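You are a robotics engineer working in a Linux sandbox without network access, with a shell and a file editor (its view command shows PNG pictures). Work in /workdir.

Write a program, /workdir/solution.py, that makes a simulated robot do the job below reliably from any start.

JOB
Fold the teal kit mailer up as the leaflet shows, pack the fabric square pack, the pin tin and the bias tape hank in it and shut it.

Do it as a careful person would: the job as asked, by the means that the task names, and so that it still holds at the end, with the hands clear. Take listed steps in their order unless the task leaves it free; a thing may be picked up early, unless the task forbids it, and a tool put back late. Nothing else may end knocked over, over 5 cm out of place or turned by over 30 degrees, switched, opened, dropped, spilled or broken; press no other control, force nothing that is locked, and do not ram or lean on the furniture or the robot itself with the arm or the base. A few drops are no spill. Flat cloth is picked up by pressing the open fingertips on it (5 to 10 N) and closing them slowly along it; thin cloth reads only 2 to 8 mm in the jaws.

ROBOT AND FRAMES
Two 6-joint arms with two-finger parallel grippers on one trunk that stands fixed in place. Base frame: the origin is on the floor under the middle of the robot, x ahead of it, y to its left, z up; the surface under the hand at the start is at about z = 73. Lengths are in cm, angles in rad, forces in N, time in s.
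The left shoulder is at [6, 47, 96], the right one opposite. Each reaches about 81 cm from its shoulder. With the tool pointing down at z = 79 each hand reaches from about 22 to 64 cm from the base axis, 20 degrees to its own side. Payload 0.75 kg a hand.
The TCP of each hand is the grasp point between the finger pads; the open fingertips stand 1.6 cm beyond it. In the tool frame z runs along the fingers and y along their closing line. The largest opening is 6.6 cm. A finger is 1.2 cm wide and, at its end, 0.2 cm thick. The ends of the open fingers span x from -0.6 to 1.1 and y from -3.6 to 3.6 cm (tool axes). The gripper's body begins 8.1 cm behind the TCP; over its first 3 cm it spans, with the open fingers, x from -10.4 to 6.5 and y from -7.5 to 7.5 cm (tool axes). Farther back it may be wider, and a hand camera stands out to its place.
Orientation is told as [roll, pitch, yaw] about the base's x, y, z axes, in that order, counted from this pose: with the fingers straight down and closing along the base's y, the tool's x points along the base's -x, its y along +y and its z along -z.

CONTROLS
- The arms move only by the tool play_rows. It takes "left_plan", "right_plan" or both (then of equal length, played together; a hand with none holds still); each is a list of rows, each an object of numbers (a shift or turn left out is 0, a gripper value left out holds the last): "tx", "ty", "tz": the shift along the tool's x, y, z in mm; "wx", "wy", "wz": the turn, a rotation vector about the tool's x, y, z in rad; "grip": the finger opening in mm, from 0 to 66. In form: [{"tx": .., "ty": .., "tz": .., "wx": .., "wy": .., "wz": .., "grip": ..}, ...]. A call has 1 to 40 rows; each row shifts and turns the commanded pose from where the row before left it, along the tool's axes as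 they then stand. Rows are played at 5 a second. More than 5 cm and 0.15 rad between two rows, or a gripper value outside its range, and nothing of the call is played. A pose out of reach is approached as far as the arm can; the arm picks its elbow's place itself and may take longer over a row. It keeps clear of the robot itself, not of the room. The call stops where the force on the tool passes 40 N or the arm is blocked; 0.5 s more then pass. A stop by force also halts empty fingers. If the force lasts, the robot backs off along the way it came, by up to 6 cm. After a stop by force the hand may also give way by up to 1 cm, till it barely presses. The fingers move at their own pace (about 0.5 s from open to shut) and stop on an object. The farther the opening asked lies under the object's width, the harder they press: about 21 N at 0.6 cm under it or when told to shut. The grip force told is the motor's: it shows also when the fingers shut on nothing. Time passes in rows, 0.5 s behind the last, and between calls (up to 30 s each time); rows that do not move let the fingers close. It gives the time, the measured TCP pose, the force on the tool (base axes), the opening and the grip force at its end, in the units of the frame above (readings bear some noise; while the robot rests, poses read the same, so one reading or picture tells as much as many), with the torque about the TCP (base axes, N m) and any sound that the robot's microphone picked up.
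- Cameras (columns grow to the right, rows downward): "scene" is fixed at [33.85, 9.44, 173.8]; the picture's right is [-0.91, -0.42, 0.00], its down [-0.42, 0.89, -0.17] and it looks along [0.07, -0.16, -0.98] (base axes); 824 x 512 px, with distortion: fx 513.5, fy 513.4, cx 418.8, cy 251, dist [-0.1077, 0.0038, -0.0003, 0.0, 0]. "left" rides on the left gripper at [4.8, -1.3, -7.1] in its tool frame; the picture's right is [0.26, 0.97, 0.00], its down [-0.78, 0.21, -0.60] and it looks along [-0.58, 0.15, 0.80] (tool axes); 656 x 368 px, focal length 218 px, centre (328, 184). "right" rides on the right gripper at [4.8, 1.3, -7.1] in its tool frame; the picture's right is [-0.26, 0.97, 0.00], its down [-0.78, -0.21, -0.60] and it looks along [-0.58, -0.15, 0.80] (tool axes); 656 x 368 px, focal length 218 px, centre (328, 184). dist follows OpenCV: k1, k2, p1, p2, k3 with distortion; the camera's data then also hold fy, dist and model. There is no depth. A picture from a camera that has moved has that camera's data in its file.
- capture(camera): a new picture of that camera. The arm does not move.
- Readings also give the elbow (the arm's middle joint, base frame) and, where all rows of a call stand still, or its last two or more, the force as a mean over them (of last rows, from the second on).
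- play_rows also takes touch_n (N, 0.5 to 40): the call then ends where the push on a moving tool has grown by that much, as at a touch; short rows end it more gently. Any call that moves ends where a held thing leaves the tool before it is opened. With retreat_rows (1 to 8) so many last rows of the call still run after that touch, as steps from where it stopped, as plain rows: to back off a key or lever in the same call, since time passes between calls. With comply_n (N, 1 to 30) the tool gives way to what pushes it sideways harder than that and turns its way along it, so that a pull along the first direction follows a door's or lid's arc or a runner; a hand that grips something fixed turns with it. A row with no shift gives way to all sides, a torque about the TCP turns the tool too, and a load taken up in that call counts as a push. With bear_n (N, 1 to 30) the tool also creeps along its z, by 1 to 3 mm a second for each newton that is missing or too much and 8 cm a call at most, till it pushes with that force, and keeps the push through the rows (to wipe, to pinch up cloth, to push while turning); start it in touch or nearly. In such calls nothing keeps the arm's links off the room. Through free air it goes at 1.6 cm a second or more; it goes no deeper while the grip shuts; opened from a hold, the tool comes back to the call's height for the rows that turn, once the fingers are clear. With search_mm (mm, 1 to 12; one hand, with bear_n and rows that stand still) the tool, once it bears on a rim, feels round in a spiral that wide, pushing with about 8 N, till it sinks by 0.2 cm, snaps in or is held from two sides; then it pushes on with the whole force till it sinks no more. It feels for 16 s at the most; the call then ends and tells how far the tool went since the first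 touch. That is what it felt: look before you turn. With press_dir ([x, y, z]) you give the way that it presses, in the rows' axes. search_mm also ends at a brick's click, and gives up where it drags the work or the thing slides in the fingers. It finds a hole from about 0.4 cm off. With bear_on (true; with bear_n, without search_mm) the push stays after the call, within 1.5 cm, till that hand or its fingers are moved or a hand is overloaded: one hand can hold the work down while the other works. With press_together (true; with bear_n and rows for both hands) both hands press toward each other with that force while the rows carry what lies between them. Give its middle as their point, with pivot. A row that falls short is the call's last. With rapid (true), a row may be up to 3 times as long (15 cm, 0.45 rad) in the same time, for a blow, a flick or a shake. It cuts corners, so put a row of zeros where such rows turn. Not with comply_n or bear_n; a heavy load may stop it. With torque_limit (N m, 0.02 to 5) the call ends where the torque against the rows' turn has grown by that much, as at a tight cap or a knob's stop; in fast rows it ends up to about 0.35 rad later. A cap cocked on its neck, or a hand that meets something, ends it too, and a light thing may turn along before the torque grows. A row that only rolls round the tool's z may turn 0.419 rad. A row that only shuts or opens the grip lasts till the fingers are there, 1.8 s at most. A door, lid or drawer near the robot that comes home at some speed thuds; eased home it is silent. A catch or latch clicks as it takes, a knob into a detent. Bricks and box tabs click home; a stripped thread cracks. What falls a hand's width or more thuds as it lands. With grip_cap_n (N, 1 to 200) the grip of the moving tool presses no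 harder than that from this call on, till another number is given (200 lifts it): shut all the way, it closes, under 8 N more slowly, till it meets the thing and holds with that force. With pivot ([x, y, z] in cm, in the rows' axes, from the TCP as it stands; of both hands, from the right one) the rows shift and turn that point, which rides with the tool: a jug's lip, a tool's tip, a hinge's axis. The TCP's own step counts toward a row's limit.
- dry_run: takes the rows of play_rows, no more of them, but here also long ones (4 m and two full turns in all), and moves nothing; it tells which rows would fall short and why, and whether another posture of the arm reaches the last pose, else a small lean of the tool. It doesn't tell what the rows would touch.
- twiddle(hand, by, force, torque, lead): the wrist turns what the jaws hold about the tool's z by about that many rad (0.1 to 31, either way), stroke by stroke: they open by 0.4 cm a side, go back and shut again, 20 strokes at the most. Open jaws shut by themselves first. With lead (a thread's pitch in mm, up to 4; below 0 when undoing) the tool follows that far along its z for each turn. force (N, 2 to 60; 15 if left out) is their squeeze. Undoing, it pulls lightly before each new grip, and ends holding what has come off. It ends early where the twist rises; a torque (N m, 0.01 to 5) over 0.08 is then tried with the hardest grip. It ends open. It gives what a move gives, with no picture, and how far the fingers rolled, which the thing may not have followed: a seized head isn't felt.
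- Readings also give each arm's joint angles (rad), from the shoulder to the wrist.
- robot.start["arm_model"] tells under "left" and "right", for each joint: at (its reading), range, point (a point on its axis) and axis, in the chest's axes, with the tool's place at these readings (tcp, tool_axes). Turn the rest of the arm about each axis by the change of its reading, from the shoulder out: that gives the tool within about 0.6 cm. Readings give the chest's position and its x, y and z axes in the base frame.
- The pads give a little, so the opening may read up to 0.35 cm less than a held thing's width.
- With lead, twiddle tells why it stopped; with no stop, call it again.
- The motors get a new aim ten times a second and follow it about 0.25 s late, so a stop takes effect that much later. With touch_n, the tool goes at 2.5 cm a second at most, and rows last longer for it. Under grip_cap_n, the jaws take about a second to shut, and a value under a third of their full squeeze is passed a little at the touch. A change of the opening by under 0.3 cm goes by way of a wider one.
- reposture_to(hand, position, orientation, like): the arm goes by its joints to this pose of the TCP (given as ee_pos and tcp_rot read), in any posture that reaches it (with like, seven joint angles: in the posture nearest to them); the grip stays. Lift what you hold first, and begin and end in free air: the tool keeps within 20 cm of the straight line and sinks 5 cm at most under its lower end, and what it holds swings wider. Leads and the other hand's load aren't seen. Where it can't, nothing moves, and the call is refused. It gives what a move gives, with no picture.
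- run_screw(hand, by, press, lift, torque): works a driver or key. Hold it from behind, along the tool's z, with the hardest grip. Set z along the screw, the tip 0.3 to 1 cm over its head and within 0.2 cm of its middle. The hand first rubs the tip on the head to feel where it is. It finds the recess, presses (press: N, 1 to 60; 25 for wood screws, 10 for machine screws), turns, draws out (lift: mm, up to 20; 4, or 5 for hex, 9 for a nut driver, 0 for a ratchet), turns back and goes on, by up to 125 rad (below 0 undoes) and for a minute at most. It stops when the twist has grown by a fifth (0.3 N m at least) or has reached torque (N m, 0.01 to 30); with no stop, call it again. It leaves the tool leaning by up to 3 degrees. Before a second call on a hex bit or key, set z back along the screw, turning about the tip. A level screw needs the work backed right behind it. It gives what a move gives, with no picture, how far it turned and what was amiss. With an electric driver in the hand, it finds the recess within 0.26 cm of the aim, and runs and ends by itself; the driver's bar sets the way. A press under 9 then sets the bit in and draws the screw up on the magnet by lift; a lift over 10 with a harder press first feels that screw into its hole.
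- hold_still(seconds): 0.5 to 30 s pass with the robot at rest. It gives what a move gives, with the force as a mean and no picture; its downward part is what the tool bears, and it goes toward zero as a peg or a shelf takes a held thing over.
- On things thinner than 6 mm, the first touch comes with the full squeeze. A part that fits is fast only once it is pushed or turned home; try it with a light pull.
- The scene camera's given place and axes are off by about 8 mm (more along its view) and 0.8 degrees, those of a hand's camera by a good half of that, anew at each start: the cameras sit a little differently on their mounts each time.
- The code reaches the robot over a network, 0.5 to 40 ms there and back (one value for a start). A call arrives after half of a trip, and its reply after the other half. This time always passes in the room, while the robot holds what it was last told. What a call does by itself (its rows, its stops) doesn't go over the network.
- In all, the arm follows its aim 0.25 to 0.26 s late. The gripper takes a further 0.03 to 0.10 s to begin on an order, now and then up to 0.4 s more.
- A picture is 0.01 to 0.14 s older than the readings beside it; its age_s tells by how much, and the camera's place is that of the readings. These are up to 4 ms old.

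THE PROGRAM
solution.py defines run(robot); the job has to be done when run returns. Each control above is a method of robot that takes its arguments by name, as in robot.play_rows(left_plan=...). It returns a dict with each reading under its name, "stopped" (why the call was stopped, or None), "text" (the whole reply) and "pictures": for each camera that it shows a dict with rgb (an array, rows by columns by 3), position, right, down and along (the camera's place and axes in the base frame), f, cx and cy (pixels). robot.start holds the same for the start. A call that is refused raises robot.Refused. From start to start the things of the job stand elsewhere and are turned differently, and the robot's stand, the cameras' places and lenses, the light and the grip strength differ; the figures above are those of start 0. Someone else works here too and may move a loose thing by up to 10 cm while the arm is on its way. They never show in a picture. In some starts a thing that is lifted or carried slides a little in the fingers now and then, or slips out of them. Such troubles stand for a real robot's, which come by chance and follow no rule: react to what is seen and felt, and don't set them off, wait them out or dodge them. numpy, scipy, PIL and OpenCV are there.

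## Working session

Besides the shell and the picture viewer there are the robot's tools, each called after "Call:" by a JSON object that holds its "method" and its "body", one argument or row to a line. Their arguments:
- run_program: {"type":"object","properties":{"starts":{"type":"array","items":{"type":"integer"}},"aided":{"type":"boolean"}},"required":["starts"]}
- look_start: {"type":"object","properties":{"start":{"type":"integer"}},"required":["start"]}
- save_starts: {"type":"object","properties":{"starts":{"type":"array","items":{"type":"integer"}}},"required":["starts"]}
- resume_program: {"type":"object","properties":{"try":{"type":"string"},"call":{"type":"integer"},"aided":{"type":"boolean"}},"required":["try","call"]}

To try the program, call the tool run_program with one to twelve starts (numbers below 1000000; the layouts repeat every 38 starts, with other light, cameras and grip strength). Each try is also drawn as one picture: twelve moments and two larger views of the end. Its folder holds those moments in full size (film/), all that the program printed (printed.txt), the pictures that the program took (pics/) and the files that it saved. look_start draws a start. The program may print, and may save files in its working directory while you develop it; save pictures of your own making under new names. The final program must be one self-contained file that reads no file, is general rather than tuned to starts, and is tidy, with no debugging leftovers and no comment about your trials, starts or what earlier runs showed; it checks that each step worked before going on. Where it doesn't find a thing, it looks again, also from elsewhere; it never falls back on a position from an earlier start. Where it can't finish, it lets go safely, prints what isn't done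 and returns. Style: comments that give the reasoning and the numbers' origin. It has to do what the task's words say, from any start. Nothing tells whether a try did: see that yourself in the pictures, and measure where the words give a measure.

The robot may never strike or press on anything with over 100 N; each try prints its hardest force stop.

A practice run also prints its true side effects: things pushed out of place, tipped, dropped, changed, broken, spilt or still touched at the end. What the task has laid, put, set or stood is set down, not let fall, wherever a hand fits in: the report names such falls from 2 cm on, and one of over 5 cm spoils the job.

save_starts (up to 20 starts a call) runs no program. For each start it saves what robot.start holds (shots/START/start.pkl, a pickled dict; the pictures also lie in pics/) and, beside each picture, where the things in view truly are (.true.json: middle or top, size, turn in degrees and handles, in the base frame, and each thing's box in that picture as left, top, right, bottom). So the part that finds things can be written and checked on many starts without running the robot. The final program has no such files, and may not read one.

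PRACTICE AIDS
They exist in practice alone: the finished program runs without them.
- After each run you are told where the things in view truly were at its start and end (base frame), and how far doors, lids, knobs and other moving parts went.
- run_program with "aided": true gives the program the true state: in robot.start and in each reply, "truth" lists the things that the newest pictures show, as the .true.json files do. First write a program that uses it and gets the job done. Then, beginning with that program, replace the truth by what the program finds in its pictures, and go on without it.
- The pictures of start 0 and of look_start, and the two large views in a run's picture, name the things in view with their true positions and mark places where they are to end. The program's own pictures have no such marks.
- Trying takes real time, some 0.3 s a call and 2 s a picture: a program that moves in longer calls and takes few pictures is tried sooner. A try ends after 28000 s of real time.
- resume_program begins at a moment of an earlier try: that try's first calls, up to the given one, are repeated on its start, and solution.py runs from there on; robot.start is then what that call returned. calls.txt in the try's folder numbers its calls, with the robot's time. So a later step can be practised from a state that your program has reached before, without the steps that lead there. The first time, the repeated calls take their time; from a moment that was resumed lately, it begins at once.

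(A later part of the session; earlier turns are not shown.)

```bash
cd /workdir; cat src/h_fold.py; cat an/lg.py; cat src/x_dev.py
```

```text
# ---------------------------------------------------------------- folding the flat panels

def rest_after(peak):
    """Where a crease comes to rest after being bent to this angle, as measured on ears and walls."""
    return max(0., .6 * (peak - 16.5))


def foresee(rig, *outcomes):
    """Tell the next look what a move may lead to. It may also have changed nothing."""
    rig.outcomes = [*outcomes, {name: rig.tracker.angle(name) for name in outcomes[0]}]


def graze(rig, way, name, flat, gap=0.):
    """The waypoint whose working finger, with its tip over this point of a panel, lies against its outer face."""
    point, axes = spot(rig, name, (*flat, 0), way.folds)
    depth = np.arange(0, 6.6, .1)[:, None]
    edges = np.vstack([np.hstack([k * (.55 + .34 * depth), sign * (.2 + .4 * depth), -depth])
                       for k in (1, -1) for sign in ((np.sign(way.at[1]), 0) if way.at[1] else (1, -1))])
    edges = edges @ way.axes.T @ axes
    over = ((edges + (*flat, 0)) @ RIM_NORMALS[INDEX[name]].T - RIM_OFFSETS[INDEX[name]]).max(1) < 0
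    aside = unit(axes[:, 2] - (axes[:, 2] @ way.axes[:, 2]) * way.axes[:, 2])
    return way.but(point=point - edges[over | (np.tile(depth[:, 0], 4) == 0), 2].max() * axes[:, 2] - gap * aside)


def bend(rig, side, make_ways, seconds, outcome):
    """Take a panel out to its peak and back. Card creeps: a crease that is held there a while springs back less."""
    rig.reach(side, make_ways()[0][0])
    rig.look(side)
    out, back = make_ways()
    foresee(rig, outcome)
    rig.move(side, *out, step=1.2)
    rig.wait(seconds)
    rig.move(side, *back, step=1.2, free=True)
    rig.look('scene', side)


# For each panel that is lifted off the table: where along its crease, how wide it is there, the hand's tilt, and
# the hands that may do it with their attitudes (yaw, du). Beyond that tilt the finger's back would meet the table.
LIFTS = {'left inner': (0, 5.97, 52, {'right': (0, -8), 'left': (0, 0)}), 'right inner': (0, 5.97, 52, {'right': (0, 0)}),
         'right wing': (18.3, 5.37, 45, {'right': (0, -5)}), 'front': (-4, 6.2, 52, {'right': (90, 0)})}


def lift(rig, name):
    """Raise a panel that lies flat or nearly so. One fingertip presses just behind the crease, the other finger
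    closes on the panel's cut edge, and the hand tilts about the crease. Friction takes the edge along."""
    (along, width, tilt, hands), panel, start = LIFTS[name], PANELS[INDEX[name]], rig.tracker.angle(name)
    ajar, width = start > 10, width * cosd(start)
    span = min(OPEN, width + .6 - .1 * ajar)
    # On a flat panel the outer tip must reach down to the table; an edge that is ajar stands higher on its pad.
    level = 0. if ajar else -np.degrees(CARD / span)

    def tilted(side, angle, height=0., out=0.):
        upright = attitude(*hands[side])
        point = panel.hinge + along * np.abs(panel.axis) + (out - .7) * panel.outward + (CARD / 2 + height) * Z
        return Way(point + tip_drop(upright) * Z, turn(panel.axis, angle) @ upright, span,
                   finger(-np.sign(upright[:, 1] @ panel.outward), span), -14 * Z)

    # The jaws are hardly wider than the panel. So the outer tip lands 0.6 cm beyond the edge while the inner
    # one hovers, and sweeps inward lightly till it meets the edge.
    landing = (2 * level, .35 + .2 * ajar, 1.3 + .3 * ajar + width - span)
    side = list(hands)[arrange(rig, *([(side, tilted(side, *row)) for row in (landing, *zip(between(level, tilt, 9)))]
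                                      for side in hands))]
    land = tilted(side, *landing).but(push=-3 * (not ajar) * Z)
    sweep = tilted(side, *landing[:2]).but(push=-3 * (not ajar) * (Z + panel.outward))
    release(rig)
    rig.reach(side, drawn_back(land, 1.5 + width * sind(start)))
    rig.look(side)
    rig.move(side, drawn_back(land, .6), free=True)
    rig.move(side, land, sweep, sweep, step=.3)
    # If the tip has stuck on the table, it is pressed down where it is: dragging it would only wedge it.
    down = tilted(side, level, out=np.clip((rig.where(side, land.at, meant=False)[0] - sweep.point) @ panel.outward, 0, .6))
    rig.move(side, drawn_back(down, 0), down, step=.3)
    for squeeze in (12,) if ajar else (9, 12, 15):  # the least that draws the tip to the edge; more would pop it over
        rig.move(side, *[down.but(grip=SHUT)] * 5, grip_cap_n=squeeze)
        if rig.width(side) < span - .3:
            break
    inner = np.sign(down.at[1])
    at = finger(inner, rig.width(side))
    pivot, back = rig.where(side, at)[0], rest_after(start + tilt) - start + 5
    if rig.width(side) > width - .8:  # narrower, the finger has missed the edge
        foresee(rig, {name: start + 16})
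        rig.move(side, *[tilted(side, angle).but(point=pivot, grip=SHUT, at=at)
                         for angle in (*between(level, tilt, 5), *between(tilt, back, 10))], grip_cap_n=squeeze)
    end = Way(pivot, rig.where(side)[1], OPEN, finger(inner, OPEN))
    rig.move(side, drawn_back(end, .3), drawn_back(end, .3), drawn_back(end, 5), grip_cap_n=200, free=True)
    rig.look('scene', side)


def swing_lid(rig, peak, seconds):
    """The back wall has no free edge, so the right hand pinches the raised wing and takes wall and lid up as one."""
    side, angle = 'right', rig.tracker.angle
    flat = angle('back') < 15
    way = partial(on_wing, rig, side, slant=10 if flat else 30)

    # Level with the table the hand must lean down to the wing. Past upright it bends the wing back, which
    # leaves that straight enough for the side flap to pass it.
    def raised(back):
        return np.interp(back, (0, 70, 135), (42, 15, -13))

    def carried(back):
        return way(back, raised(back))

    # From the table, the lower fingertip slides in under the wing, which ends at v = -13.
    scoop = [way(0, 44, grip=OPEN).but(point=(18.5, v, z)) for v, z in ((-15.5, 4), (-13.8, .35), (-11.8, .35))]
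    wing = 44 if flat else max(angle('right wing'), raised(angle('back')))
    approach = scoop if flat else [way(angle('back'), wing, grip=4, out=8, below=2)]
    ways = approach + [carried(back) for back in between(angle('back') + 5, peak, 30)]
    arrange(rig, [('left', hold_way(rig, 'left', 'flap')), *((side, need) for need in ways)])
    hold(rig, {'left': 'flap'})
    rig.reach(side, approach[0])
    rig.look(side)
    start, rest = angle('back'), rest_after(peak) + 5
    if flat:
        rig.move(side, *scoop, *(way(1, wing, grip=grip, below=grip / 4) for grip in (5, 3.5, 2, 1)), step=1)
    else:
        rig.move(side, *(way(start, wing, grip=grip, out=out, below=grip / 2)
                         for grip, out in ((4, 7), (4, 3.3), (2, 3.3))), step=1.2)
    rig.move(side, *[way(start + 1, wing)] * 3)
    check_pinch(rig, side, 'wing')
    rig.tracker.expect({'right wing': 22 if flat else 6}, 7)
    rig.tracker.expect({'lid': angle('lid')}, 2)
    foresee(rig, {'back': rest})
    rig.move(side, *map(carried, between(start + 5, peak, 7)), step=1.5)
    rig.wait(seconds)
    rig.move(side, *map(carried, between(peak, rest, 10)), step=2)
    let_go(rig, side, 5)
    rig.look('scene', side)


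def push_ways(rig, side, name, table, grip, sign, planned=True):
    """A fingertip goes behind a panel, takes it round to a peak angle and lets it come back: two lists of waypoints.
    Each row of the table gives an angle, the point of the panel, and the hand's attitude."""
    start, peak = rig.tracker.angle(name), table[-1, 0]
    rest = max(start, rest_after(peak))
    out = [(start, 1.), *((angle, 0.) for angle in between(start, peak, 12))]
    steps = [*out, *((angle, 0.) for angle in between(peak, rest, 20)[1:]), (rest, 1.)]
    rows = [[np.interp(angle, table[:, 0], column) for column in table.T[1:]] for angle, _ in steps]

    def grazing(ways):
        return [graze(rig, way, name, row[:2], gap) for way, row, (_, gap) in zip(ways, rows, steps)]

    ways = grazing([Way((0, 0, 0), attitude(*row[2:]), grip, finger(sign, grip), folds={name: angle}, touching=(name,))
                    for (angle, _), row in zip(steps, rows)])
    ways = grazing(rig.plan(side, ways)) if planned else ways
    return [drawn_back(ways[0], 4), *ways[:len(out)]], [*ways[len(out):], drawn_back(ways[-1], 5)]


def push_round(rig, side, name, kind, table, seconds, grip=SHUT, sign=0):
    """Overbend a panel with a fingertip while the other hand has this kind of hold."""
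    ways, other = partial(push_ways, rig, side, name, np.array(table, float), grip, sign), OTHER[side]
    out = ways(planned=False)[0]
    arrange(rig, [(other, hold_way(rig, other, kind)), *((side, out[k]) for k in (0, 1, len(out) // 2, -1))])
    hold(rig, {other: kind})
    bend(rig, side, ways, seconds, {name: rest_after(table[-1][0]) + 5})


def stand_front_wall(rig):
    """Only 20 s at 154 degrees, nearly flat on the base, leave the wall upright enough for its ears to be trapped."""
    push_round(rig, 'right', 'front', 'flap', [(35, -10.9, -2.5, 90, 0, -10), (90, -10.3, -2.5, 90, -5, -10),
                                               (154, -10.3, -2.5, 90, -18, -10)], 20, grip=3.6, sign=1)
    rig.tracker.expect({'left front ear': -10, 'right front ear': -10}, 3)  # the side flaps have bent them back


def fold_ear(rig, side, wall):
    """The hand leans outward and turns with the ear, which keeps its rail clear of the lid."""
    s = SIDES[side]
    table = {'front': [(0, -9, 13, -90, -8, 35), (70, -9, 13, -70, -5, 35), (150, -9, 13, -35, 8, 35)],
             'back': [(0, 6.7, 13.1, -90, 27, 35), (50, 6.7, 13.1, -70, 18, 35), (80, 7.5, 13.1, -55, 0, 38),
                      (135, 7.7, 13.1, -55, -22, 35)]}[wall]
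    push_round(rig, side, f'{side} {wall} ear', 'wall', np.multiply(table, (1, 1, s, s, 1, s)), 8)


# ---------------------------------------------------------------- the rolled side walls

class Roll:
    """A side flap is a chain of three panels: outer wall, top strip and inner wall. It is rolled over the ears
    till the inner wall's tabs click into the base. Angles come in that order."""
    RAISED, CREASED, CURLED, LATCHED = (47, 0, 15), (52, 57, 17), (55, 58, 55), (90, 80, 100)

    def __init__(self, rig, side):
        self.rig, self.side, self.other, self.s = rig, side, OTHER[side], SIDES[side]
        self.names = tuple(f'{side} {part}' for part in ('outer', 'top', 'inner'))

    def angles(self):
        return [self.rig.tracker.angle(name) for name in self.names]

    def folds(self, angles):
        return dict(zip(self.names, angles))

    def axes(self, lean, slant=-7):
        """Leaning outward. Near upright the hand slants forward, to keep its camera mount in front of the lid."""
        return turn(X, -self.s * lean) @ turn(Y, np.interp(lean, (-3, 16, 30, 50), (-21, -7, -7, slant))) @ attitude()

    def way(self, angles, distance, lean, grip, sign=0, height=0., slant=-7):
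        """A fingertip at this distance down the inner wall and this height off its middle plane."""
        point = spot(self.rig, self.names[2], (-.4, self.s * (16.4 + distance), CARD / 2 + height), self.folds(angles))[0]
        return Way(point, self.axes(lean, slant), grip, finger(sign, grip))

    def pressing(self, angles, distance, lean, press=0., gap=0.):
        """The back of the shut fingers on the inner wall's back."""
        way = self.way(angles, distance, lean, SHUT).but(folds=self.folds(angles), push=press * vec(0, -.5 * self.s, -1))
        return graze(self.rig, way, self.names[2], (-.4, self.s * (16.4 + distance)), gap)

    def fork(self, angles, distance, lean, along, room):
        """One fingertip on the inner wall's back, the other finger this far behind the outer wall."""
        way = self.way(angles, distance, lean, WIDE, -self.s).but(folds=self.folds(angles))
        way = graze(self.rig, way, self.names[2], (along, self.s * (16.4 + distance)))
        corners = [spot(self.rig, name, (0, self.s * v, CARD / 2), way.folds)[0]
                   for name, v in zip(self.names, (9.3, 15.65, 16.4))]
        profile = (np.vstack([np.linspace(*corners[:2], 60), corners[2]]) - way.point) * [0, 1, 1]
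        widths = self.s * profile[profile @ way.axes[:, 2] < 0] @ way.axes[:, 1]
        grip = min(widths.max(initial=0) + CARD / 2 + room, OPEN)
        return way.but(grip=grip, at=finger(-self.s, grip))

    def squeezed(self, lean):
        """Both walls between the fingers, the inner fingertip low."""
        return Way((-.9, self.s * (8.35 + (1.05 - 5.1 * sind(lean)) / 2), 1.4), self.axes(lean), SHUT)

    def raise_ways(self):
        outer, top, inner = self.angles()
        start, rest = max(38, outer + top + inner), rest_after(88) + 5

        def pinched(angle, grip=SHUT, distance=3.6):
            total = max(start, np.interp(angle, (0, 50, 88), (38, 68, 78)))
            return self.way((angle, 0, total - angle), distance, 90 - total, grip, slant=4)

        fork = self.way((outer, top, inner), 4, 90 - start, 3.4, self.s, -1.2, slant=4)
        return ([drawn_back(fork, 4), fork, *(pinched(outer + 3, grip) for grip in (2, 1, SHUT, SHUT)),
                 *map(pinched, between(outer + 8, 88, 10))],
                [*map(pinched, between(88, rest, 15)), *[pinched(rest, 3.)] * 2, pinched(rest, 3., 8.5)])

    def crease_ways(self):
        now = self.angles()
        return [self.pressing(*row) for row in (
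            (now, 1.7, 52, 0, 2), (now, 1.7, 52, 0, .3), ((68, 0, 27), 1.6, 56), ((87, 3, 40), 1.5, 60, 1),
            ((90, 15, 60), 1.5, 62, 2), ((90, 25, 72), 1.5, 62, 5), ((90, 55, 45), 1.5, 62, 10), ((90, 88, 12), 1.5, 62, 14))]

    def close_ways(self):
        outer = min(self.angles()[0] + 6, 70)
        return [self.fork(*row) for row in (
            ((outer, 60, 100 - outer), 4, 50, -2.6, .7), ((72, 60, 42), 3.7, 40, -2.6, 0), ((90, 60, 42), 3.2, 27, -2.6, .1),
            ((90, 72, 55), 3, 16, -2.6, .1), ((90, 80, 72), 3.3, 6, -2.4, .1), ((90, 84, 76), 4.4, -2, -1.6, .1),
            ((90, 85, 80), 5.2, -5, -.9, .1))]

    def raise_flap(self):
        """Pinch the inner wall and carry the outer wall up by it."""
        rig, out = self.rig, self.raise_ways()[0]
        arrange(rig, [(self.other, hold_way(rig, self.other, 'wall')), *((self.side, way) for way in out[:2] + out[6:])])
        hold(rig, {self.other: 'wall'})
        bend(rig, self.side, self.raise_ways, 8, self.folds(self.RAISED))

    def hold_lid(self):
        """With the back wall held upright, its ear stays low enough for the flap to roll over it."""
        ways = (self.pressing((90, 88, 12), 1.5, 62), self.fork((90, 60, 42), 3.2, 27, -2.6, .1), self.squeezed(-8))
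        arrange(self.rig, [(self.other, on_lid(self.rig, self.other, 93, -14)), *((self.side, way) for way in ways)])
        hold(self.rig, {self.other: 'lid'})

    def crease(self):
        """The strip's crease is still stiff. The fingers' backs lay the inner wall level and drag the strip over."""
        rig, side = self.rig, self.side
        self.hold_lid()
        rig.move(self.other, on_lid(rig, self.other, 90, -8, 10), step=1)  # the flap has to pass the lid's wing
        rig.tracker.expect({'back': 86, 'lid': -2}, 3)
        rig.reach(side, self.crease_ways()[0])
        rig.look(side)
        ways = self.crease_ways()
        foresee(rig, self.folds((55, 3, 10)))
        rig.creep(side, ways[:-3])
        if abs(rig.where(side, meant=False)[0] - ways[-4].point)[1] > 1.1:  # the flap alone holds it back by half that
            raise Setback(f'the {side} flap has snagged')
        foresee(rig, self.folds(self.CREASED))
        rig.move(self.other, on_lid(rig, self.other, 92, 0, 10))
        rig.creep(side, ways[-3:])
        rig.wait(8)
        rig.move(side, *(self.pressing(*row) for row in (
            ((88, 55, 40), 1.5, 62), ((70, 52, 35), 1.5, 56), ((50, 50, 30), 1.5, 52, 0, 2))), step=1.2, free=True)
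        rig.look(side)

    def close(self):
        """Fork the flap, stand the outer wall up and draw the inner wall down inside; then squeeze and press
        till the tabs click. The other hand bends the lid back, out of the way of this hand's camera mount."""
        rig, side = self.rig, self.side
        if rig.arms[self.other].hold != 'lid':
            self.hold_lid()
        rig.move(self.other, on_lid(rig, self.other, 93, -14, 14), step=1)
        rig.tracker.expect({'back': 90, 'lid': -11}, 4)
        rig.reach(side, drawn_back(self.close_ways()[0], 4.5))
        rig.look(side)
        ways, clicks = self.close_ways(), rig.clicks
        foresee(rig, self.folds(self.CURLED), self.folds(self.LATCHED))
        rig.creep(side, ways[:5])
        rig.move(self.other, on_lid(rig, self.other, 100, -17, 10), step=.3)
        rig.creep(side, ways[5:])
        rig.move(side, *[self.squeezed(-5)] * 4)
        miss = (rig.where(side, meant=False)[0] - self.squeezed(-5).point) * Y
        for lean in (-5, -8, -11, -14):  # leaning inward draws the inner wall's foot out toward its slots
            way = shifted(self.squeezed(lean), *miss)
            rig.move(side, way.but(push=-14 * Z))
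            if rig.clicks > clicks:
                rig.outcomes = rig.outcomes[1::-1]
                break
        rig.move(side, shifted(way, 0, 0, .4), *[shifted(way.but(grip=4, axes=self.axes(-4)), 0, 0, .6)] * 3,
                 Way(way.point + vec(-1, .5 * self.s, 7)), step=1, free=True)
        release(rig)
        rig.look('scene', side)
        if self.angles()[2] > 90 and self.angles()[0] > 84:
            rig.tracker.lock({**self.folds(self.LATCHED), f'{side} front ear': 90, f'{side} back ear': 90})


"""lg.py RUN [from to] : condensed log"""
import sys,glob,re
f=glob.glob(f'/workdir/runs/{sys.argv[1]}')[0]+'/log.txt'
a,b=(int(sys.argv[2]),int(sys.argv[3])) if len(sys.argv)>3 else (None,None)
last=0
for l in open(f):
    l=l.rstrip(); m=re.match(r'(\d+) ',l)
    if m: last=int(m[1])
    l=l.replace('the force on the tool passed its limit at 40 N (the readings are from after the stop); the commanded','40N').replace('out of reach, approached as far as the arm can','OOR').replace('; the commanded pose is now the measured one','')
    if a is not None:
        if a<=last<=b and not re.match(r'\d+ (park|back_off)',l): print(l[:230])
    elif l.startswith('==') or (l.startswith('--') and 'try 1' not in l) or any(k in l for k in ('MISPL','stopped','OOR')) or ('carry' in l and 'LOOK' in l): print(l[:200])


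# ================= development only
import pickle, base64, zlib, sys, time, traceback
np.set_printoptions(precision=2, suppress=True, linewidth=200)
LOG = open('log.txt', 'w')
def log(*a): print(*a, file=LOG, flush=True)
def abbr(n): return ''.join(w[0] for w in n.split()).upper()
def short(n): return n.replace('teal kit mailer', '').strip().replace('lid wing', 'wing').replace('outer wall', 'outer').replace('inner wall', 'inner').replace('wall top', 'top').replace(' wall', '').replace('tuck flap', 'tuck')
def fm(v, n=1): return ','.join(f'{k:.{n}f}' for k in v)
def caller():
    f = sys._getframe(2)
    while f.f_code.co_name in ('move', 'creep', 'play', 'send', 'both', 'look', 'fit', 'view', '<listcomp>', 'travel', 'reach'): f = f.f_back
    return f'{f.f_code.co_name}:{f.f_lineno}'
class Counter:
    def __init__(s, robot): s.r = robot; s.n = 0; s.start = robot.start; s.Refused = robot.Refused
    def __getattr__(s, k):
        def f(**kw):
            r = getattr(s.r, k)(**kw); s.n += 1; return r
        return f
class Dev(Rig):
    def __init__(s, robot):
        robot.start.setdefault('pictures', {}); super().__init__(Counter(robot)); s.last_tr = {}; s.fits = []; s.saved = {}; s.flags = []; s.seen = []
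    def save(s, number, items):
        d = (s.robot.n, number, s.tracker.state, s.tracker.cov.astype(np.float32), {h: {k: v for k, v in a.__dict__.items() if k not in ('tracker', 'grasp')} for h, a in s.arms.items()},
             {k: b.__dict__ for k, b in s.things.items()}, {k: getattr(s, k) for k in ('nearest', 'outcomes', 'calibrated', 'wary', 'clicks', 'whites')} | {'free': s.tracker.free}, [(i.place, i.packed, i.span) for i in items])
        s.saved[s.robot.n] = (s.reply['t'], base64.b64encode(zlib.compress(pickle.dumps(d))).decode())
    def load(s, text, items):
        s.robot.n, number, s.tracker.state, cov, arms, things, extra, its = pickle.loads(zlib.decompress(base64.b64decode(text)))
        s.tracker.cov = cov.astype(float) + 1e-7 * np.eye(len(cov))
        for h in SIDES: s.arms[h].__dict__.update(arms[h])
        for k, d in things.items(): s.things[k] = Block((0, 0, 0), (0, 0, 0)); s.things[k].__dict__.update(d)
        s.__dict__.update(extra); s.tracker.free = extra.get('free', s.tracker.free)
        for h, a in s.arms.items():
            if a.hold and a.grasp is None: k, a.hold = a.hold, None; a.grasp = hold_way(s, h, k); a.hold = k
        for i, k in zip(items, its): i.place, i.packed, i.span = (*k, (0, 0))[:3]
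        return number
    def dump(s):
        pickle.dump(s.saved, open('marks.pkl', 'wb')); pickle.dump((s.fits, s.seen), open('fits.pkl', 'wb')); pickle.dump(s.whites, open('whites.pkl', 'wb'))
    def truth(s, r):
        o = {}
        for t in r.get('truth') or []:
            n = short(t['name'])
            if 'now' in t: o[n] = t['now']
            elif n == '': o['box'] = vec(*t['centre'][:2], (t['yaw'] + 270) % 360 - 180, t['centre'][2] - 73.1, t['tilt'])
            elif n in ('pin tin', 'bias tape hank', 'fabric square pack'): o[n] = vec(*t['centre'], t['yaw'], t['tilt'])
        return o
    def tr(s, r):
        o = ''
        for n, x in s.truth(r).items():
            d = np.abs(x - s.last_tr.get(n, 0))
            if n == 'box':
                if (d * [1, 1, .15, 1, .15]).max() > .16: o += f'|{fm(x)}| '; s.last_tr[n] = x
            elif np.ndim(x):
                if (d * [1, 1, 1, .1, .1]).max() > .3: o += f'{abbr(n)}<{fm(x)}> '; s.last_tr[n] = x
            elif d > 1.5: o += f'{abbr(n)}={x:.0f} '; s.last_tr[n] = x
        return o
    def take(s, r):
        super().take(r)
        s.notes = [l[:140] for l in r['text'].split('\n') if not any(k in l for k in ('ee_pos', 'tcp_rot', 'ft_force', 'moment', 'grip_w', 'finger_f', 'joint angles', 'joints allow', 'elbow:', 'chest', 'mean force', 'stops so far')) and not l.startswith('t: ')]
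        s.pending = getattr(s, 'pending', []) + s.notes
        return r
    def play(s, paths, *a, **kw):
        try: super().play(paths, *a, **kw)
        finally:
            r = s.reply; B = s.tracker.frame()[1]; notes, s.pending = getattr(s, 'pending', []), []
            for h, w in paths.items():
                log(s.robot.n, caller(), h[0], fm(s.where(h, w[-1].at, False)[0]), 'e', fm(B.T @ s.arms[h].error()), 'F', fm(B.T @ vec(*r[h + '_ft_force']), 0), f"g{r[h + '_grip_width']:.2f}", *(['H', fm(B.T @ vec(*r[OTHER[h] + '_ft_force']), 0)] if s.arms[OTHER[h]].push.any() else []), *notes, s.tr(r))
                if any('reach' in n for n in notes): s.flags.append(f'{s.robot.n}reach')
                notes = []
    def view(s, cam):
        r = s.robot.capture(camera=cam); v = View(cam, {**s.reply, **r}, s.whites[cam], cam in SIDES and s.arms[cam].push.any())
        v.n, v.truth = s.robot.n, s.truth(r); v.rec = (v.n, cam, {k: x for k, x in v.data.items() if k != 'rgb'}, v.joints, v.loaded, v.truth)
        s.seen.append((v.rec, s.tracker.state.copy(), caller())); return v
    def fit(s, views, slip):
        T = s.tracker; outcomes = s.outcomes; s.fits.append(([v.rec for v in views], T.state.copy(), T.cov.astype(np.float32), outcomes, slip, caller()))
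        ok = super().fit(views, slip); tr = {}
        for v in views: tr.update(v.truth)
        off = {p.name: T.angle(p.name) - tr[p.name] for p in PANELS[1:] if p.name in tr and abs(T.angle(p.name) - tr[p.name]) > 3}
        e = T.pose() - tr['box'][:3] if 'box' in tr else np.zeros(3)
        log(s.robot.n, caller(), 'LOOK', *[v.name[0] + '(%.2f,%.2f)' % T.agreement(v) for v in views], 'ok' if ok else 'MISPLACED', fm(T.pose()), 'err', fm(e), *[f'{abbr(n)}:{T.angle(n):.0f}/{tr[n]:.0f}' for n in off], *[f'[{abbr(n)}={T.angle(n):.0f}]' for n in (outcomes or [{}])[0]], s.tr({'truth': None}))
        if CHEAT and ok:
            for n, d in off.items():
                if abs(d) > CHEAT: T.expect({n: tr[n]}, 2); s.flags.append(f'{s.robot.n}{abbr(n)}{d:+.0f}')
        if ok and np.abs(e[:2]).max() > 1.3: s.flags.append(f'{s.robot.n}pose{fm(e)}')
        return ok
_attempt = attempt
def run(robot):
    rig, items = Dev(robot), make_items(); first = 0
    for t, text in CHECKPOINTS:
        if abs(t - robot.start['t']) < .3 and t > 0: first = rig.load(text, items)
    steps = job(rig, items); line = ''
    try:
        for number, (name, done, action) in list(enumerate(steps))[first:LAST]:
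            rig.save(number, items); log('==', name, 'call', rig.robot.n, 't', rig.reply['t']); count = [0]
            def counted(): count[0] += 1; log('-- try', count[0], 'call', rig.robot.n); rig.save(number, items); action()
            ok = attempt(rig, items, done, counted)
            line += f" {number}{'x%d' % count[0] if count[0] != 1 else ''}{'(' + ' '.join(rig.flags[:4]) + ')' if rig.flags else ''}"; rig.flags = []
            if not ok: back_off(rig); line += ' NOT DONE ' + name; break
        else: rig.save(number + 1, items); line += ' DONE'
        finish(rig)
    except Exception: line += traceback.format_exc()[-600:]
    finally: rig.dump(); print(line)
```

```bash
cd /workdir; cat src/c_vision.py src/b_model.py
```

```text
# ---------------------------------------------------------------- seeing

def table_colour(rgb):
    """In a picture from the start, the table is the largest thing that is bright in all three colours."""
    dimmest = rgb.min(2)
    return np.median(rgb[(dimmest >= np.percentile(dimmest, 80)) & (dimmest <= np.percentile(dimmest, 95))], 0)


class View:
    """One picture with its camera's data, white-balanced on the table's colour in that camera."""

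    def __init__(self, name, reply, white, loaded=False):
        self.name, self.data, self.loaded = name, reply['pictures'][name], loaded
        self.eye = np.array(self.data['position'], float)
        axes = np.stack([self.data[k] for k in ('right', 'down', 'along')], 1)
        self.axes = Rotation.from_matrix(axes).as_matrix()
        self.joints = read_joints(name, reply) if name in SIDES else None
        rgb = np.float32(self.data['rgb'] / white)
        # The table's brightness varies by a fifth from picture to picture, and some show none of it. It is cream.
        table = rgb[rgb.min(2) > np.maximum(.88 * rgb.max(2), .6)]
        self.rgb = rgb / np.float32(np.percentile(table, 70, 0) if len(table) > 5000 else 1) * np.float32([1, .97, .88])
        red, green, blue = cv2.GaussianBlur(self.rgb, (0, 0), .6).transpose(2, 0, 1)
        yellowness, redness = (green - blue) / (green + blue + .1), (red - green) / (red + green + .1)
        # Each threshold lies half-way between the thing's colour under glare and that of the table or the wood.
        self.masks = {'yellow': (yellowness > .24) & (redness > .02), 'red': (redness > .12) & (yellowness < .09),
                      'blue': (yellowness < -.14) & (blue > .3)}
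        self.teal = (green - red) / (green + red + .15) * ~self.masks['blue']  # 0.3 on the card, else under 0.05
        self.red = red
        # 1 on card, -1 on the table, 0 on what may hide either: the dark robot and the coloured things.
        self.votes = np.float32(self.teal > .15) - ((self.teal < .08) & (red > .6) & (blue > .5))

    def pixels(self, pose, points):
        """Pixel coordinates and depth of points, seen from the pose (axes, eye)."""
        local = (points - pose[1]) @ pose[0]
        depth = local[..., 2]
        x, y = (local[..., k] / np.maximum(depth, .5) for k in (0, 1))
        data = self.data
        if 'dist' in data:
            k1, k2, p1, p2, k3 = data['dist']
            r2 = np.minimum(x * x + y * y, 1.5)
            radial = 1 + k1 * r2 + k2 * r2 ** 2 + k3 * r2 ** 3
            x, y = (x * radial + 2 * p1 * x * y + p2 * (r2 + 2 * x * x),
                    y * radial + 2 * p2 * x * y + p1 * (r2 + 2 * y * y))
        return np.stack([data['cx'] + data['f'] * x, data['cy'] + data.get('fy', data['f']) * y], -1) - .5, depth

    def sample(self, image, pixels, outside=0.):
        return map_coordinates(image, [pixels[..., 1], pixels[..., 0]], order=1, cval=outside)

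    def find_edges(self, pixels, normals, reach):
        """Along each normal, the offset (px) of the sharpest step from teal to something lighter."""
        steps = np.arange(-np.ceil(reach.max()) - 2, np.ceil(reach.max()) + 2.1, .5)
        lines = pixels[:, None] + steps[None, :, None] * normals[:, None]
        teal, red = self.sample(self.teal, lines, np.nan), self.sample(self.red, lines, np.nan)
        lighter = (red[:, 8:] > red[:, :-8] + .05) & (red[:, 8:] > .36)  # the fingers are darker than 0.36
        drop = np.where(lighter & (teal[:, :-8] > .15), teal[:, :-8] - teal[:, 8:], 0)
        drop *= np.clip(1.2 - .5 * (steps[4:-4] / reach[:, None]) ** 2, 0, 1) * (np.abs(steps[4:-4]) <= reach[:, None])
        best, rows = drop.argmax(1), np.arange(len(pixels))
        # Blur mixes colours linearly, so the edge lies where green minus red is at half height.
        window = self.sample(self.rgb[..., 1] - self.rgb[..., 0], lines[rows[:, None], best[:, None] + np.arange(9)])
        share = np.clip((window - window[:, -1:]) / np.maximum(window[:, :1] - window[:, -1:], 1e-3), 0, 1)
        return steps[best] + .5 * (share.sum(1) - .5), drop[rows, best] > .13


class Tracker:
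    """Kalman filter over all that the pictures of the mailer tell.

    The motors' readings are off by a constant angle in each joint, which puts the fingertips
    up to 1 cm from where they are read, and the cameras sit askew. The blank's outline is known,
    so each picture of it corrects these errors along with its own pose and crease angles.
    Lengths are in cm and angles in degrees.
    """
    JOINTS = {'right': slice(0, 6), 'left': slice(6, 12)}
    MOUNT = {'right': slice(12, 18), 'left': slice(18, 24), 'scene': slice(24, 30)}
    JITTER = slice(30, 36)  # what one picture's camera pose has beyond the model
    POSE = slice(36, 42)    # x, y, z, roll, pitch, yaw of the mailer
    PLACE = [36, 37, 41]    # of these, the three that change as it slides
    CREASES = 42            # then one angle for each panel

    def __init__(self):
        hand_mount, scene_mount = [.3] * 3 + [.3] * 3, [.8] * 3 + [1.2] * 3
        spread = [1.6] * 12 + hand_mount * 2 + scene_mount + [0] * 6 + [0, 0, .01, .02, .02, 0] + [.1] * len(PANELS)
        self.cov = np.diag(np.square(spread)) + 1e-8 * np.eye(len(spread))
        self.state = np.zeros(len(spread))
        self.state[self.POSE] = 33, -15, TABLE_Z, 0, 0, 0
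        self.samples, self.free = edge_samples(), np.ones(len(PANELS), bool)

    def offsets(self, side):
        return np.radians(self.state[self.JOINTS[side]])

    def frame(self, state=None):
        pose = (self.state if state is None else state)[self.POSE]
        return pose[:3].copy(), turn(Z, pose[5]) @ turn(Y, pose[4]) @ turn(X, pose[3])

    def pose(self):
        return self.state[self.PLACE]

    def angle(self, name):
        return self.state[self.CREASES + INDEX[name]]

    def angles(self):
        return self.state[self.CREASES:].copy()

    def placed(self, state=None):
        state = self.state if state is None else state
        return place_panels(*self.frame(state), state[self.CREASES:])

    def reset(self, i, value, spread):
        self.state[i] = value
        self.cov[i, :] = self.cov[:, i] = 0
        self.cov[i, i] = spread ** 2

    def expect(self, folds, spread):
        for name, angle in folds.items():
            self.reset(self.CREASES + INDEX[name], angle, spread)

    def lock(self, folds):
        self.expect(folds, .1)
        self.free[[INDEX[name] for name in folds]] = False

    def loosen(self, slip):
        """The mailer may have slid this far, and its bent creases may have crept."""
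        self.cov[self.PLACE, self.PLACE] += np.square([slip, slip, 5 * slip])
        bent = self.CREASES + np.flatnonzero(self.free & (np.abs(self.angles()) > 5))
        self.cov[bent, bent] += .5

    def camera(self, view, state=None):
        """The camera's true axes and place, and the axes of the joints that carry it."""
        state = self.state if state is None else state
        axes, eye, joints = view.axes, view.eye, None
        if view.name in SIDES:
            tcp, tool = forward(view.name, view.joints)[:2]
            true_tcp, true_tool, *joints = forward(view.name, view.joints + np.radians(state[self.JOINTS[view.name]]))
            axes, eye = true_tool @ tool.T @ axes, true_tcp + true_tool @ tool.T @ (eye - tcp)
        error = state[self.MOUNT[view.name]] + state[self.JITTER]
        return axes @ spin(np.radians(error[:3])), eye + axes @ error[3:], joints

    def visible_edges(self, view, state, cuts=False):
        """The samples at which the picture should show teal ending, or else a cut edge's brown line:
        panel, flat point, and the flat ways outward and along."""
        axes, eye, _ = self.camera(view, state)
        placed = self.placed(state)
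        owner, flat, normal, cut = self.samples
        rotation, shift = placed[0][owner], placed[1][owner]
        sight = flat - np.einsum('nji,nj->ni', rotation, eye - shift)
        distance = np.linalg.norm(sight, axis=1)
        sight /= distance[:, None]
        along = np.cross(Z, normal)
        across = np.cross(along, sight)
        across /= np.linalg.norm(across, axis=1)[:, None] + 1e-9
        across *= np.where((across * normal).sum(1) < 0, -1, 1)[:, None]
        # Only the card's faces are teal, its cut edges are brown. A crease is rounded.
        flat = flat + (0 if cuts else CARD / 2) * np.where(cut[:, None], -np.sign(sight[:, 2:]) * Z, across)
        points = np.einsum('nij,nj->ni', rotation, flat) + shift
        outward = np.einsum('nij,nj->ni', rotation, across)
        hits = cast_rays(placed, eye, points, .15)
        hits[owner, np.arange(len(owner))] = np.inf
        hidden = hits.min(0) < 1 - .5 / distance
        pixel = distance / view.data['f']
        clear = np.isinf(cast_rays(placed, eye, points + outward * (.2 + 2 * pixel)[:, None], .1).min(0))
        brown = cut * -(sight * normal).sum(1) * CARD / pixel  # how many pixels wide
        shows = brown > .9 if cuts else (clear | (brown > 2.2)) & (~cut | (np.abs(sight[:, 2]) > .12))
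        pixels, depth = view.pixels((axes, eye), points)
        inside = (depth > 3) & (pixels > 4).all(1) & (pixels < np.array(view.teal.shape[::-1]) - 5).all(1)
        keep = inside & ~hidden & shows & (np.abs((sight * along).sum(1)) < .95)
        return owner[keep], flat[keep], across[keep], along[keep]

    def predict(self, view, state, owner, flat, across, along):
        """Pixels and picture normals of edge samples, and how the state moves them along those normals."""
        axes, eye, joints = self.camera(view, state)
        rotations, shifts = self.placed(state)
        points, across, along = (np.einsum('nij,nj->ni', rotations[owner], k) for k in (flat, across, along))
        points = points + shifts[owner]
        pixels = view.pixels((axes, eye), points)[0]
        slope = np.stack([view.pixels((axes, eye), points + .01 * k)[0] - pixels for k in (X, Y, Z)], 2) / .01
        normals = np.einsum('nij,nj->ni', slope, along)[:, ::-1] * [1, -1]
        normals /= np.linalg.norm(normals, axis=1)[:, None]
        normals *= np.sign(np.einsum('ni,nij,nj->n', normals, slope, across))[:, None]
        pull = np.einsum('ni,nij->nj', normals, slope)
        moment = np.cross(points, pull)

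        def swing(pivots, directions):
            return np.radians(moment @ directions.T - pull @ np.cross(directions, pivots).T)

        jacobian = np.zeros((len(points), len(state)))
        jacobian[:, self.MOUNT[view.name]] = jacobian[:, self.JITTER] = -np.hstack([swing(eye, axes.T), pull @ axes])
        if joints:
            jacobian[:, self.JOINTS[view.name]] = -swing(*joints)
        jacobian[:, self.POSE] = np.hstack([pull, swing(shifts[0], rotations[0].T)])
        pivots = np.einsum('nij,nj->ni', rotations, [p.hinge for p in PANELS]) + shifts
        directions = np.einsum('nij,nj->ni', rotations, [p.axis for p in PANELS])
        jacobian[:, self.CREASES:] = swing(pivots, directions) * CARRIED_BY[owner]
        return pixels, normals, jacobian

    def align(self, view, reaches):
        """Fit the state to the edges found within each reach (px) in turn.
        Returns how many fit, their share of those found, the state and its covariance."""
        state, cov, information = self.state.copy(), self.cov, np.linalg.inv(self.cov)
        fitting = found = np.zeros(0, bool)
        for widest in reaches:
            edges = self.visible_edges(view, state)
            if len(edges[0]) < 20:
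                return 0, 0., state, cov
            pixels, normals, jacobian = self.predict(view, state, *edges)
            reach = np.minimum(3 + 2.5 * np.sqrt((jacobian @ self.cov * jacobian).sum(1)), widest)
            offset, found = view.find_edges(pixels, normals, reach)
            target = pixels + offset[:, None] * normals
            for _ in range(3):
                pixels, normals, jacobian = self.predict(view, state, *edges)
                miss = ((target - pixels) * normals).sum(1)
                # Neighbouring samples share their errors, so each counts as a third of a measurement.
                noise = np.hypot(reach / 5, .03 * np.linalg.norm(jacobian[:, self.POSE][:, :3], axis=1))
                weight = found / (1 + (miss / noise) ** 2) / (3 * noise ** 2)
                cov = np.linalg.inv(information + jacobian.T @ (weight[:, None] * jacobian))
                state = state + cov @ (jacobian.T @ (weight * miss) + information @ (self.state - state))
            fitting = found & (np.abs(miss) < 1.5 * noise)
        return fitting.sum(), fitting.sum() / max(found.sum(), 1), state, cov

    def update(self, view):
        """Take in a picture, and return how many edge samples fit."""
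        for i, spread in zip(range(self.JITTER.start, self.JITTER.stop), [.12] * 3 + [.04] * 3):
            self.reset(i, 0, spread * (5 if view.loaded else 1))  # an arm that presses bends past its readings
        fits = [self.align(view, (40, 25, 15, 9, 5, 3, 3))]
        if fits[0][1] < .85:  # a wide search may have caught the wrong edges
            fits.append(self.align(view, (9, 7, 5, 3, 3)))
        count, share, state, cov = max(fits, key=lambda fit: fit[0])
        if count >= 20 and share > .5:
            self.state, self.cov = state, cov
            self.state[self.JITTER] = 0
        return count

    def cut_lines(self, view):
        """Where card lies behind card, only the brown cut edges tell how a panel stands. Counts those
        that show as a line between teal and teal, less those in whose place there is plain teal."""
        edges = self.visible_edges(view, self.state, cuts=True)
        if not len(edges[0]):
            return 0
        pixels, normals, jacobian = self.predict(view, self.state, *edges)
        reach = 3.5 + .4 * np.linalg.norm(jacobian[:, self.POSE][:, :3], axis=1)
        teal = view.sample(view.teal, pixels[:, None] + np.linspace(-reach, reach, 21).T[..., None] * normals[:, None])
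        ground = np.minimum(teal[:, 0], teal[:, -1])
        return ((ground > .15) * np.where(teal[:, 4:-4].min(1) < .7 * ground, 1, -1)).sum()

    def outlines(self, state):
        return [panel.corners @ rotation.T + shift for panel, rotation, shift in zip(PANELS, *self.placed(state))]

    def search_pose(self, view, yaws):
        """Find the mailer anywhere on the table by its silhouette in a picture from above."""
        cell, low, size = .5, vec(-10, -85), (260, 260)
        axes, eye, _ = self.camera(view)
        grid = np.dstack([low + cell * np.indices(size).transpose(1, 2, 0), np.full(size, TABLE_Z)])
        votes = view.sample(view.votes, view.pixels((axes, eye), grid)[0])
        best = (-np.inf,)
        for yaw in yaws:
            state = self.state.copy()
            state[self.PLACE[2]] = yaw
            shadows = [(eye + (c - eye) * (eye[2] - TABLE_Z) / (eye[2] - c[:, 2:]))[:, :2] for c in self.outlines(state)]
            corner, far = np.vstack(shadows).min(0), np.vstack(shadows).max(0)
            shape = np.zeros(((far - corner) / cell + 2).astype(int), np.float32)
            for shadow in shadows:
                cv2.fillConvexPoly(shape, ((shadow - corner)[:, ::-1] / cell * 16).astype(np.int32), 1, shift=4)
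            scores = cv2.matchTemplate(votes, shape, cv2.TM_CCORR)
            place = low + cell * np.array(np.unravel_index(scores.argmax(), scores.shape))
            best = max(best, (scores.max(), *(self.pose()[:2] + place - corner), yaw))
        for i, value, spread in zip(self.PLACE, best[1:], (1.5, 1.5, 4.)):
            self.reset(i, value, spread)

    def agreement(self, view):
        """The pixels of card and of table within the mailer's silhouette, as shares of all card in the picture."""
        pose, shape = self.camera(view)[:2], np.zeros(view.teal.shape, np.uint8)
        for corners in self.outlines(self.state):
            # Part of a panel may lie behind a hand's camera, so the outline is taken point by point.
            pixels, depth = view.pixels(pose, np.linspace(corners, np.roll(corners, 1, 0), 20).reshape(-1, 3))
            if (depth > 1).sum() > 2:
                cv2.fillConvexPoly(shape, cv2.convexHull((pixels[depth > 1] * 16).astype(np.int32)), 1, shift=4)
        within, card = view.votes[shape > 0], (view.votes > 0).sum() + 1000
        return (within > 0).sum() / card, (within < 0).sum() / card

    def patches(self, view, mask, frame, half, cell, gap):
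        """A mask's patches as points in the first two axes of a frame. Parts under gap apart count as one."""
        grid = np.indices(np.int32(2 * vec(*half) / cell)).transpose(1, 2, 0) * cell - half
        pixels, depth = view.pixels(self.camera(view)[:2], frame[0] + grid @ frame[1][:, :2].T)
        marked = np.uint8((view.sample(np.float32(mask), pixels) > .5) & (depth > 2))
        marked = cv2.morphologyEx(marked, cv2.MORPH_OPEN, np.ones((3, 3), np.uint8))
        disc = cv2.getStructuringElement(cv2.MORPH_ELLIPSE, (int(gap / cell) | 1,) * 2)
        count, labels = cv2.connectedComponents(cv2.dilate(marked, disc))
        return [grid[labels * marked == k] for k in range(1, count)]


# ---------------------------------------------------------------- the mailer's shape

# Mailer frame: origin on the table under the middle of the base, u toward the lid, v to the left.
# The outlines (cm) were measured on the flat blank. The creases lie in the card's middle plane.
TABLE_Z, CARD = 73., .3


class Panel:
    def __init__(self, name, parent, hinge, outward, outline):
        self.name, self.parent = name, parent
        self.hinge, self.outward = vec(*hinge, CARD / 2), vec(*outward, 0)
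        self.axis = np.cross(self.outward, Z)  # a positive angle folds the panel up
        corners = np.array([(u, v, CARD / 2) for u, v in outline])
        if np.cross(corners[1] - corners[0], corners[2] - corners[1])[2] < 0:
            corners = corners[::-1]
        self.corners = corners
        self.edges = np.roll(corners, -1, 0) - corners
        self.normals = np.array([unit(np.cross(edge, Z)) for edge in self.edges])

    def on_crease(self, *points):
        return self.parent and all(abs((p - self.hinge) @ self.outward) < .01 for p in points)


def make_panels():
    def both(half):
        return half + [(u, -v) for u, v in reversed(half)]

    panels = [Panel('base', None, (0, 0), (1, 0), both([(-5.65, 9.3), (5.65, 9.3)])),
              Panel('front', 'base', (-5.65, 0), (-1, 0), both([(-11.85, 9), (-5.65, 9)])),
              Panel('back', 'base', (5.65, 0), (1, 0), both([(5.65, 9), (12, 9)])),
              Panel('lid', 'back', (12, 0), (1, 0), both([(12, 8.2), (23.05, 8.2)])),
              Panel('tuck', 'lid', (23.05, 0), (1, 0),
                    both([(23.05, 7.75), (26.55, 7.75), (27.65, 7.45), (28.45, 6.65), (28.75, 5.55)]))]
    for side, s in SIDES.items():
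        for name, parent, crease, outline in (
                ('front ear', 'front', 9, [(-11.65, 9), (-11.52, 11.65), (-10.17, 14.13),
                                           (-6.35, 14.13), (-6, 13.8), (-6, 9)]),
                ('back ear', 'back', 9, [(11.75, 9), (11.6, 11.7), (10.2, 14.13),
                                         (6.35, 14.13), (6, 13.8), (6, 9)]),
                ('outer', 'base', 9.3, [(-5.77, 9.3), (-5.77, 15.65), (5.77, 15.65), (5.77, 9.3)]),
                ('top', side + ' outer', 15.65, [(-5.35, 15.65), (-5.33, 16.4), (5.33, 16.4), (5.35, 15.65)]),
                ('inner', side + ' top', 16.4, [(-5.33, 16.4), (-5.02, 22.37), (5.02, 22.37), (5.33, 16.4)]),
                ('wing', 'lid', 8.2, [(12.25, 8.2), (12.7, 9.6), (13.4, 10.7), (14.4, 11.7), (15.6, 12.65),
                                      (17, 13.57), (20.5, 13.57), (22.38, 8.2)])):
            panels.append(Panel(f'{side} {name}', parent, (0, s * crease), (0, s), [(u, s * v) for u, v in outline]))
    return panels


PANELS = make_panels()
INDEX = {panel.name: i for i, panel in enumerate(PANELS)}


def lineage(i):
    """The panel's number and those of all panels between it and the base."""
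    return [i] + lineage(INDEX[PANELS[i].parent]) if i else []


CARRIED_BY = np.array([[j in lineage(i) for j in range(len(PANELS))] for i in range(len(PANELS))])


def edge_samples(step=.4):
    """Points on all cut edges and creases: panel, place, outward normal, and whether it is a cut."""
    samples = []
    for i, panel in enumerate(PANELS):
        children = [p for p in PANELS if p.parent == panel.name]
        for start, edge, normal in zip(panel.corners, panel.edges, panel.normals):
            if any(child.on_crease(start, start + edge) for child in children):
                continue
            count = max(1, int(np.linalg.norm(edge) / step))
            for point in start + np.outer((np.arange(count) + .5) / count, edge):
                in_notch = point[0] < -11 and abs(point[1]) < 1.3
                on_tab = abs(point[1]) > 22.3 and 1.8 < abs(point[0]) < 4.1
                if panel.on_crease(start, start + edge):
                    samples += [(i, point, normal, False), (i, point, -normal, False)]
                elif not in_notch and not on_tab:
                    samples.append((i, point, normal, True))
    return [np.array(column) for column in zip(*samples)]


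def place_panels(origin, axes, angles):
    """Rotation and shift that take each panel from the flat blank to its place."""
    rotations, shifts = [axes], [origin]
    for panel, angle in zip(PANELS[1:], angles[1:]):
        parent = INDEX[panel.parent]
        rotation = rotations[parent] @ turn(panel.axis, angle)
        rotations.append(rotation)
        shifts.append(shifts[parent] + (rotations[parent] - rotation) @ panel.hinge)
    return np.array(rotations), np.array(shifts)


def cast_rays(placed, eye, points, grow=0.):
    """For each panel and point: where the ray from the eye meets the panel (1 = at the point), or inf."""
    hits = []
    for panel, rotation, shift in zip(PANELS, *placed):
        start, ways = (eye - shift) @ rotation, (points - eye) @ rotation
        t = (CARD / 2 - start[2]) / (ways[:, 2] + 1e-12)
        beyond = (start + t[:, None] * ways) @ panel.normals.T - (panel.corners * panel.normals).sum(1)
        hits.append(np.where((t > 0) & (beyond.max(1) < grow), t, np.inf))
    return np.array(hits)
```

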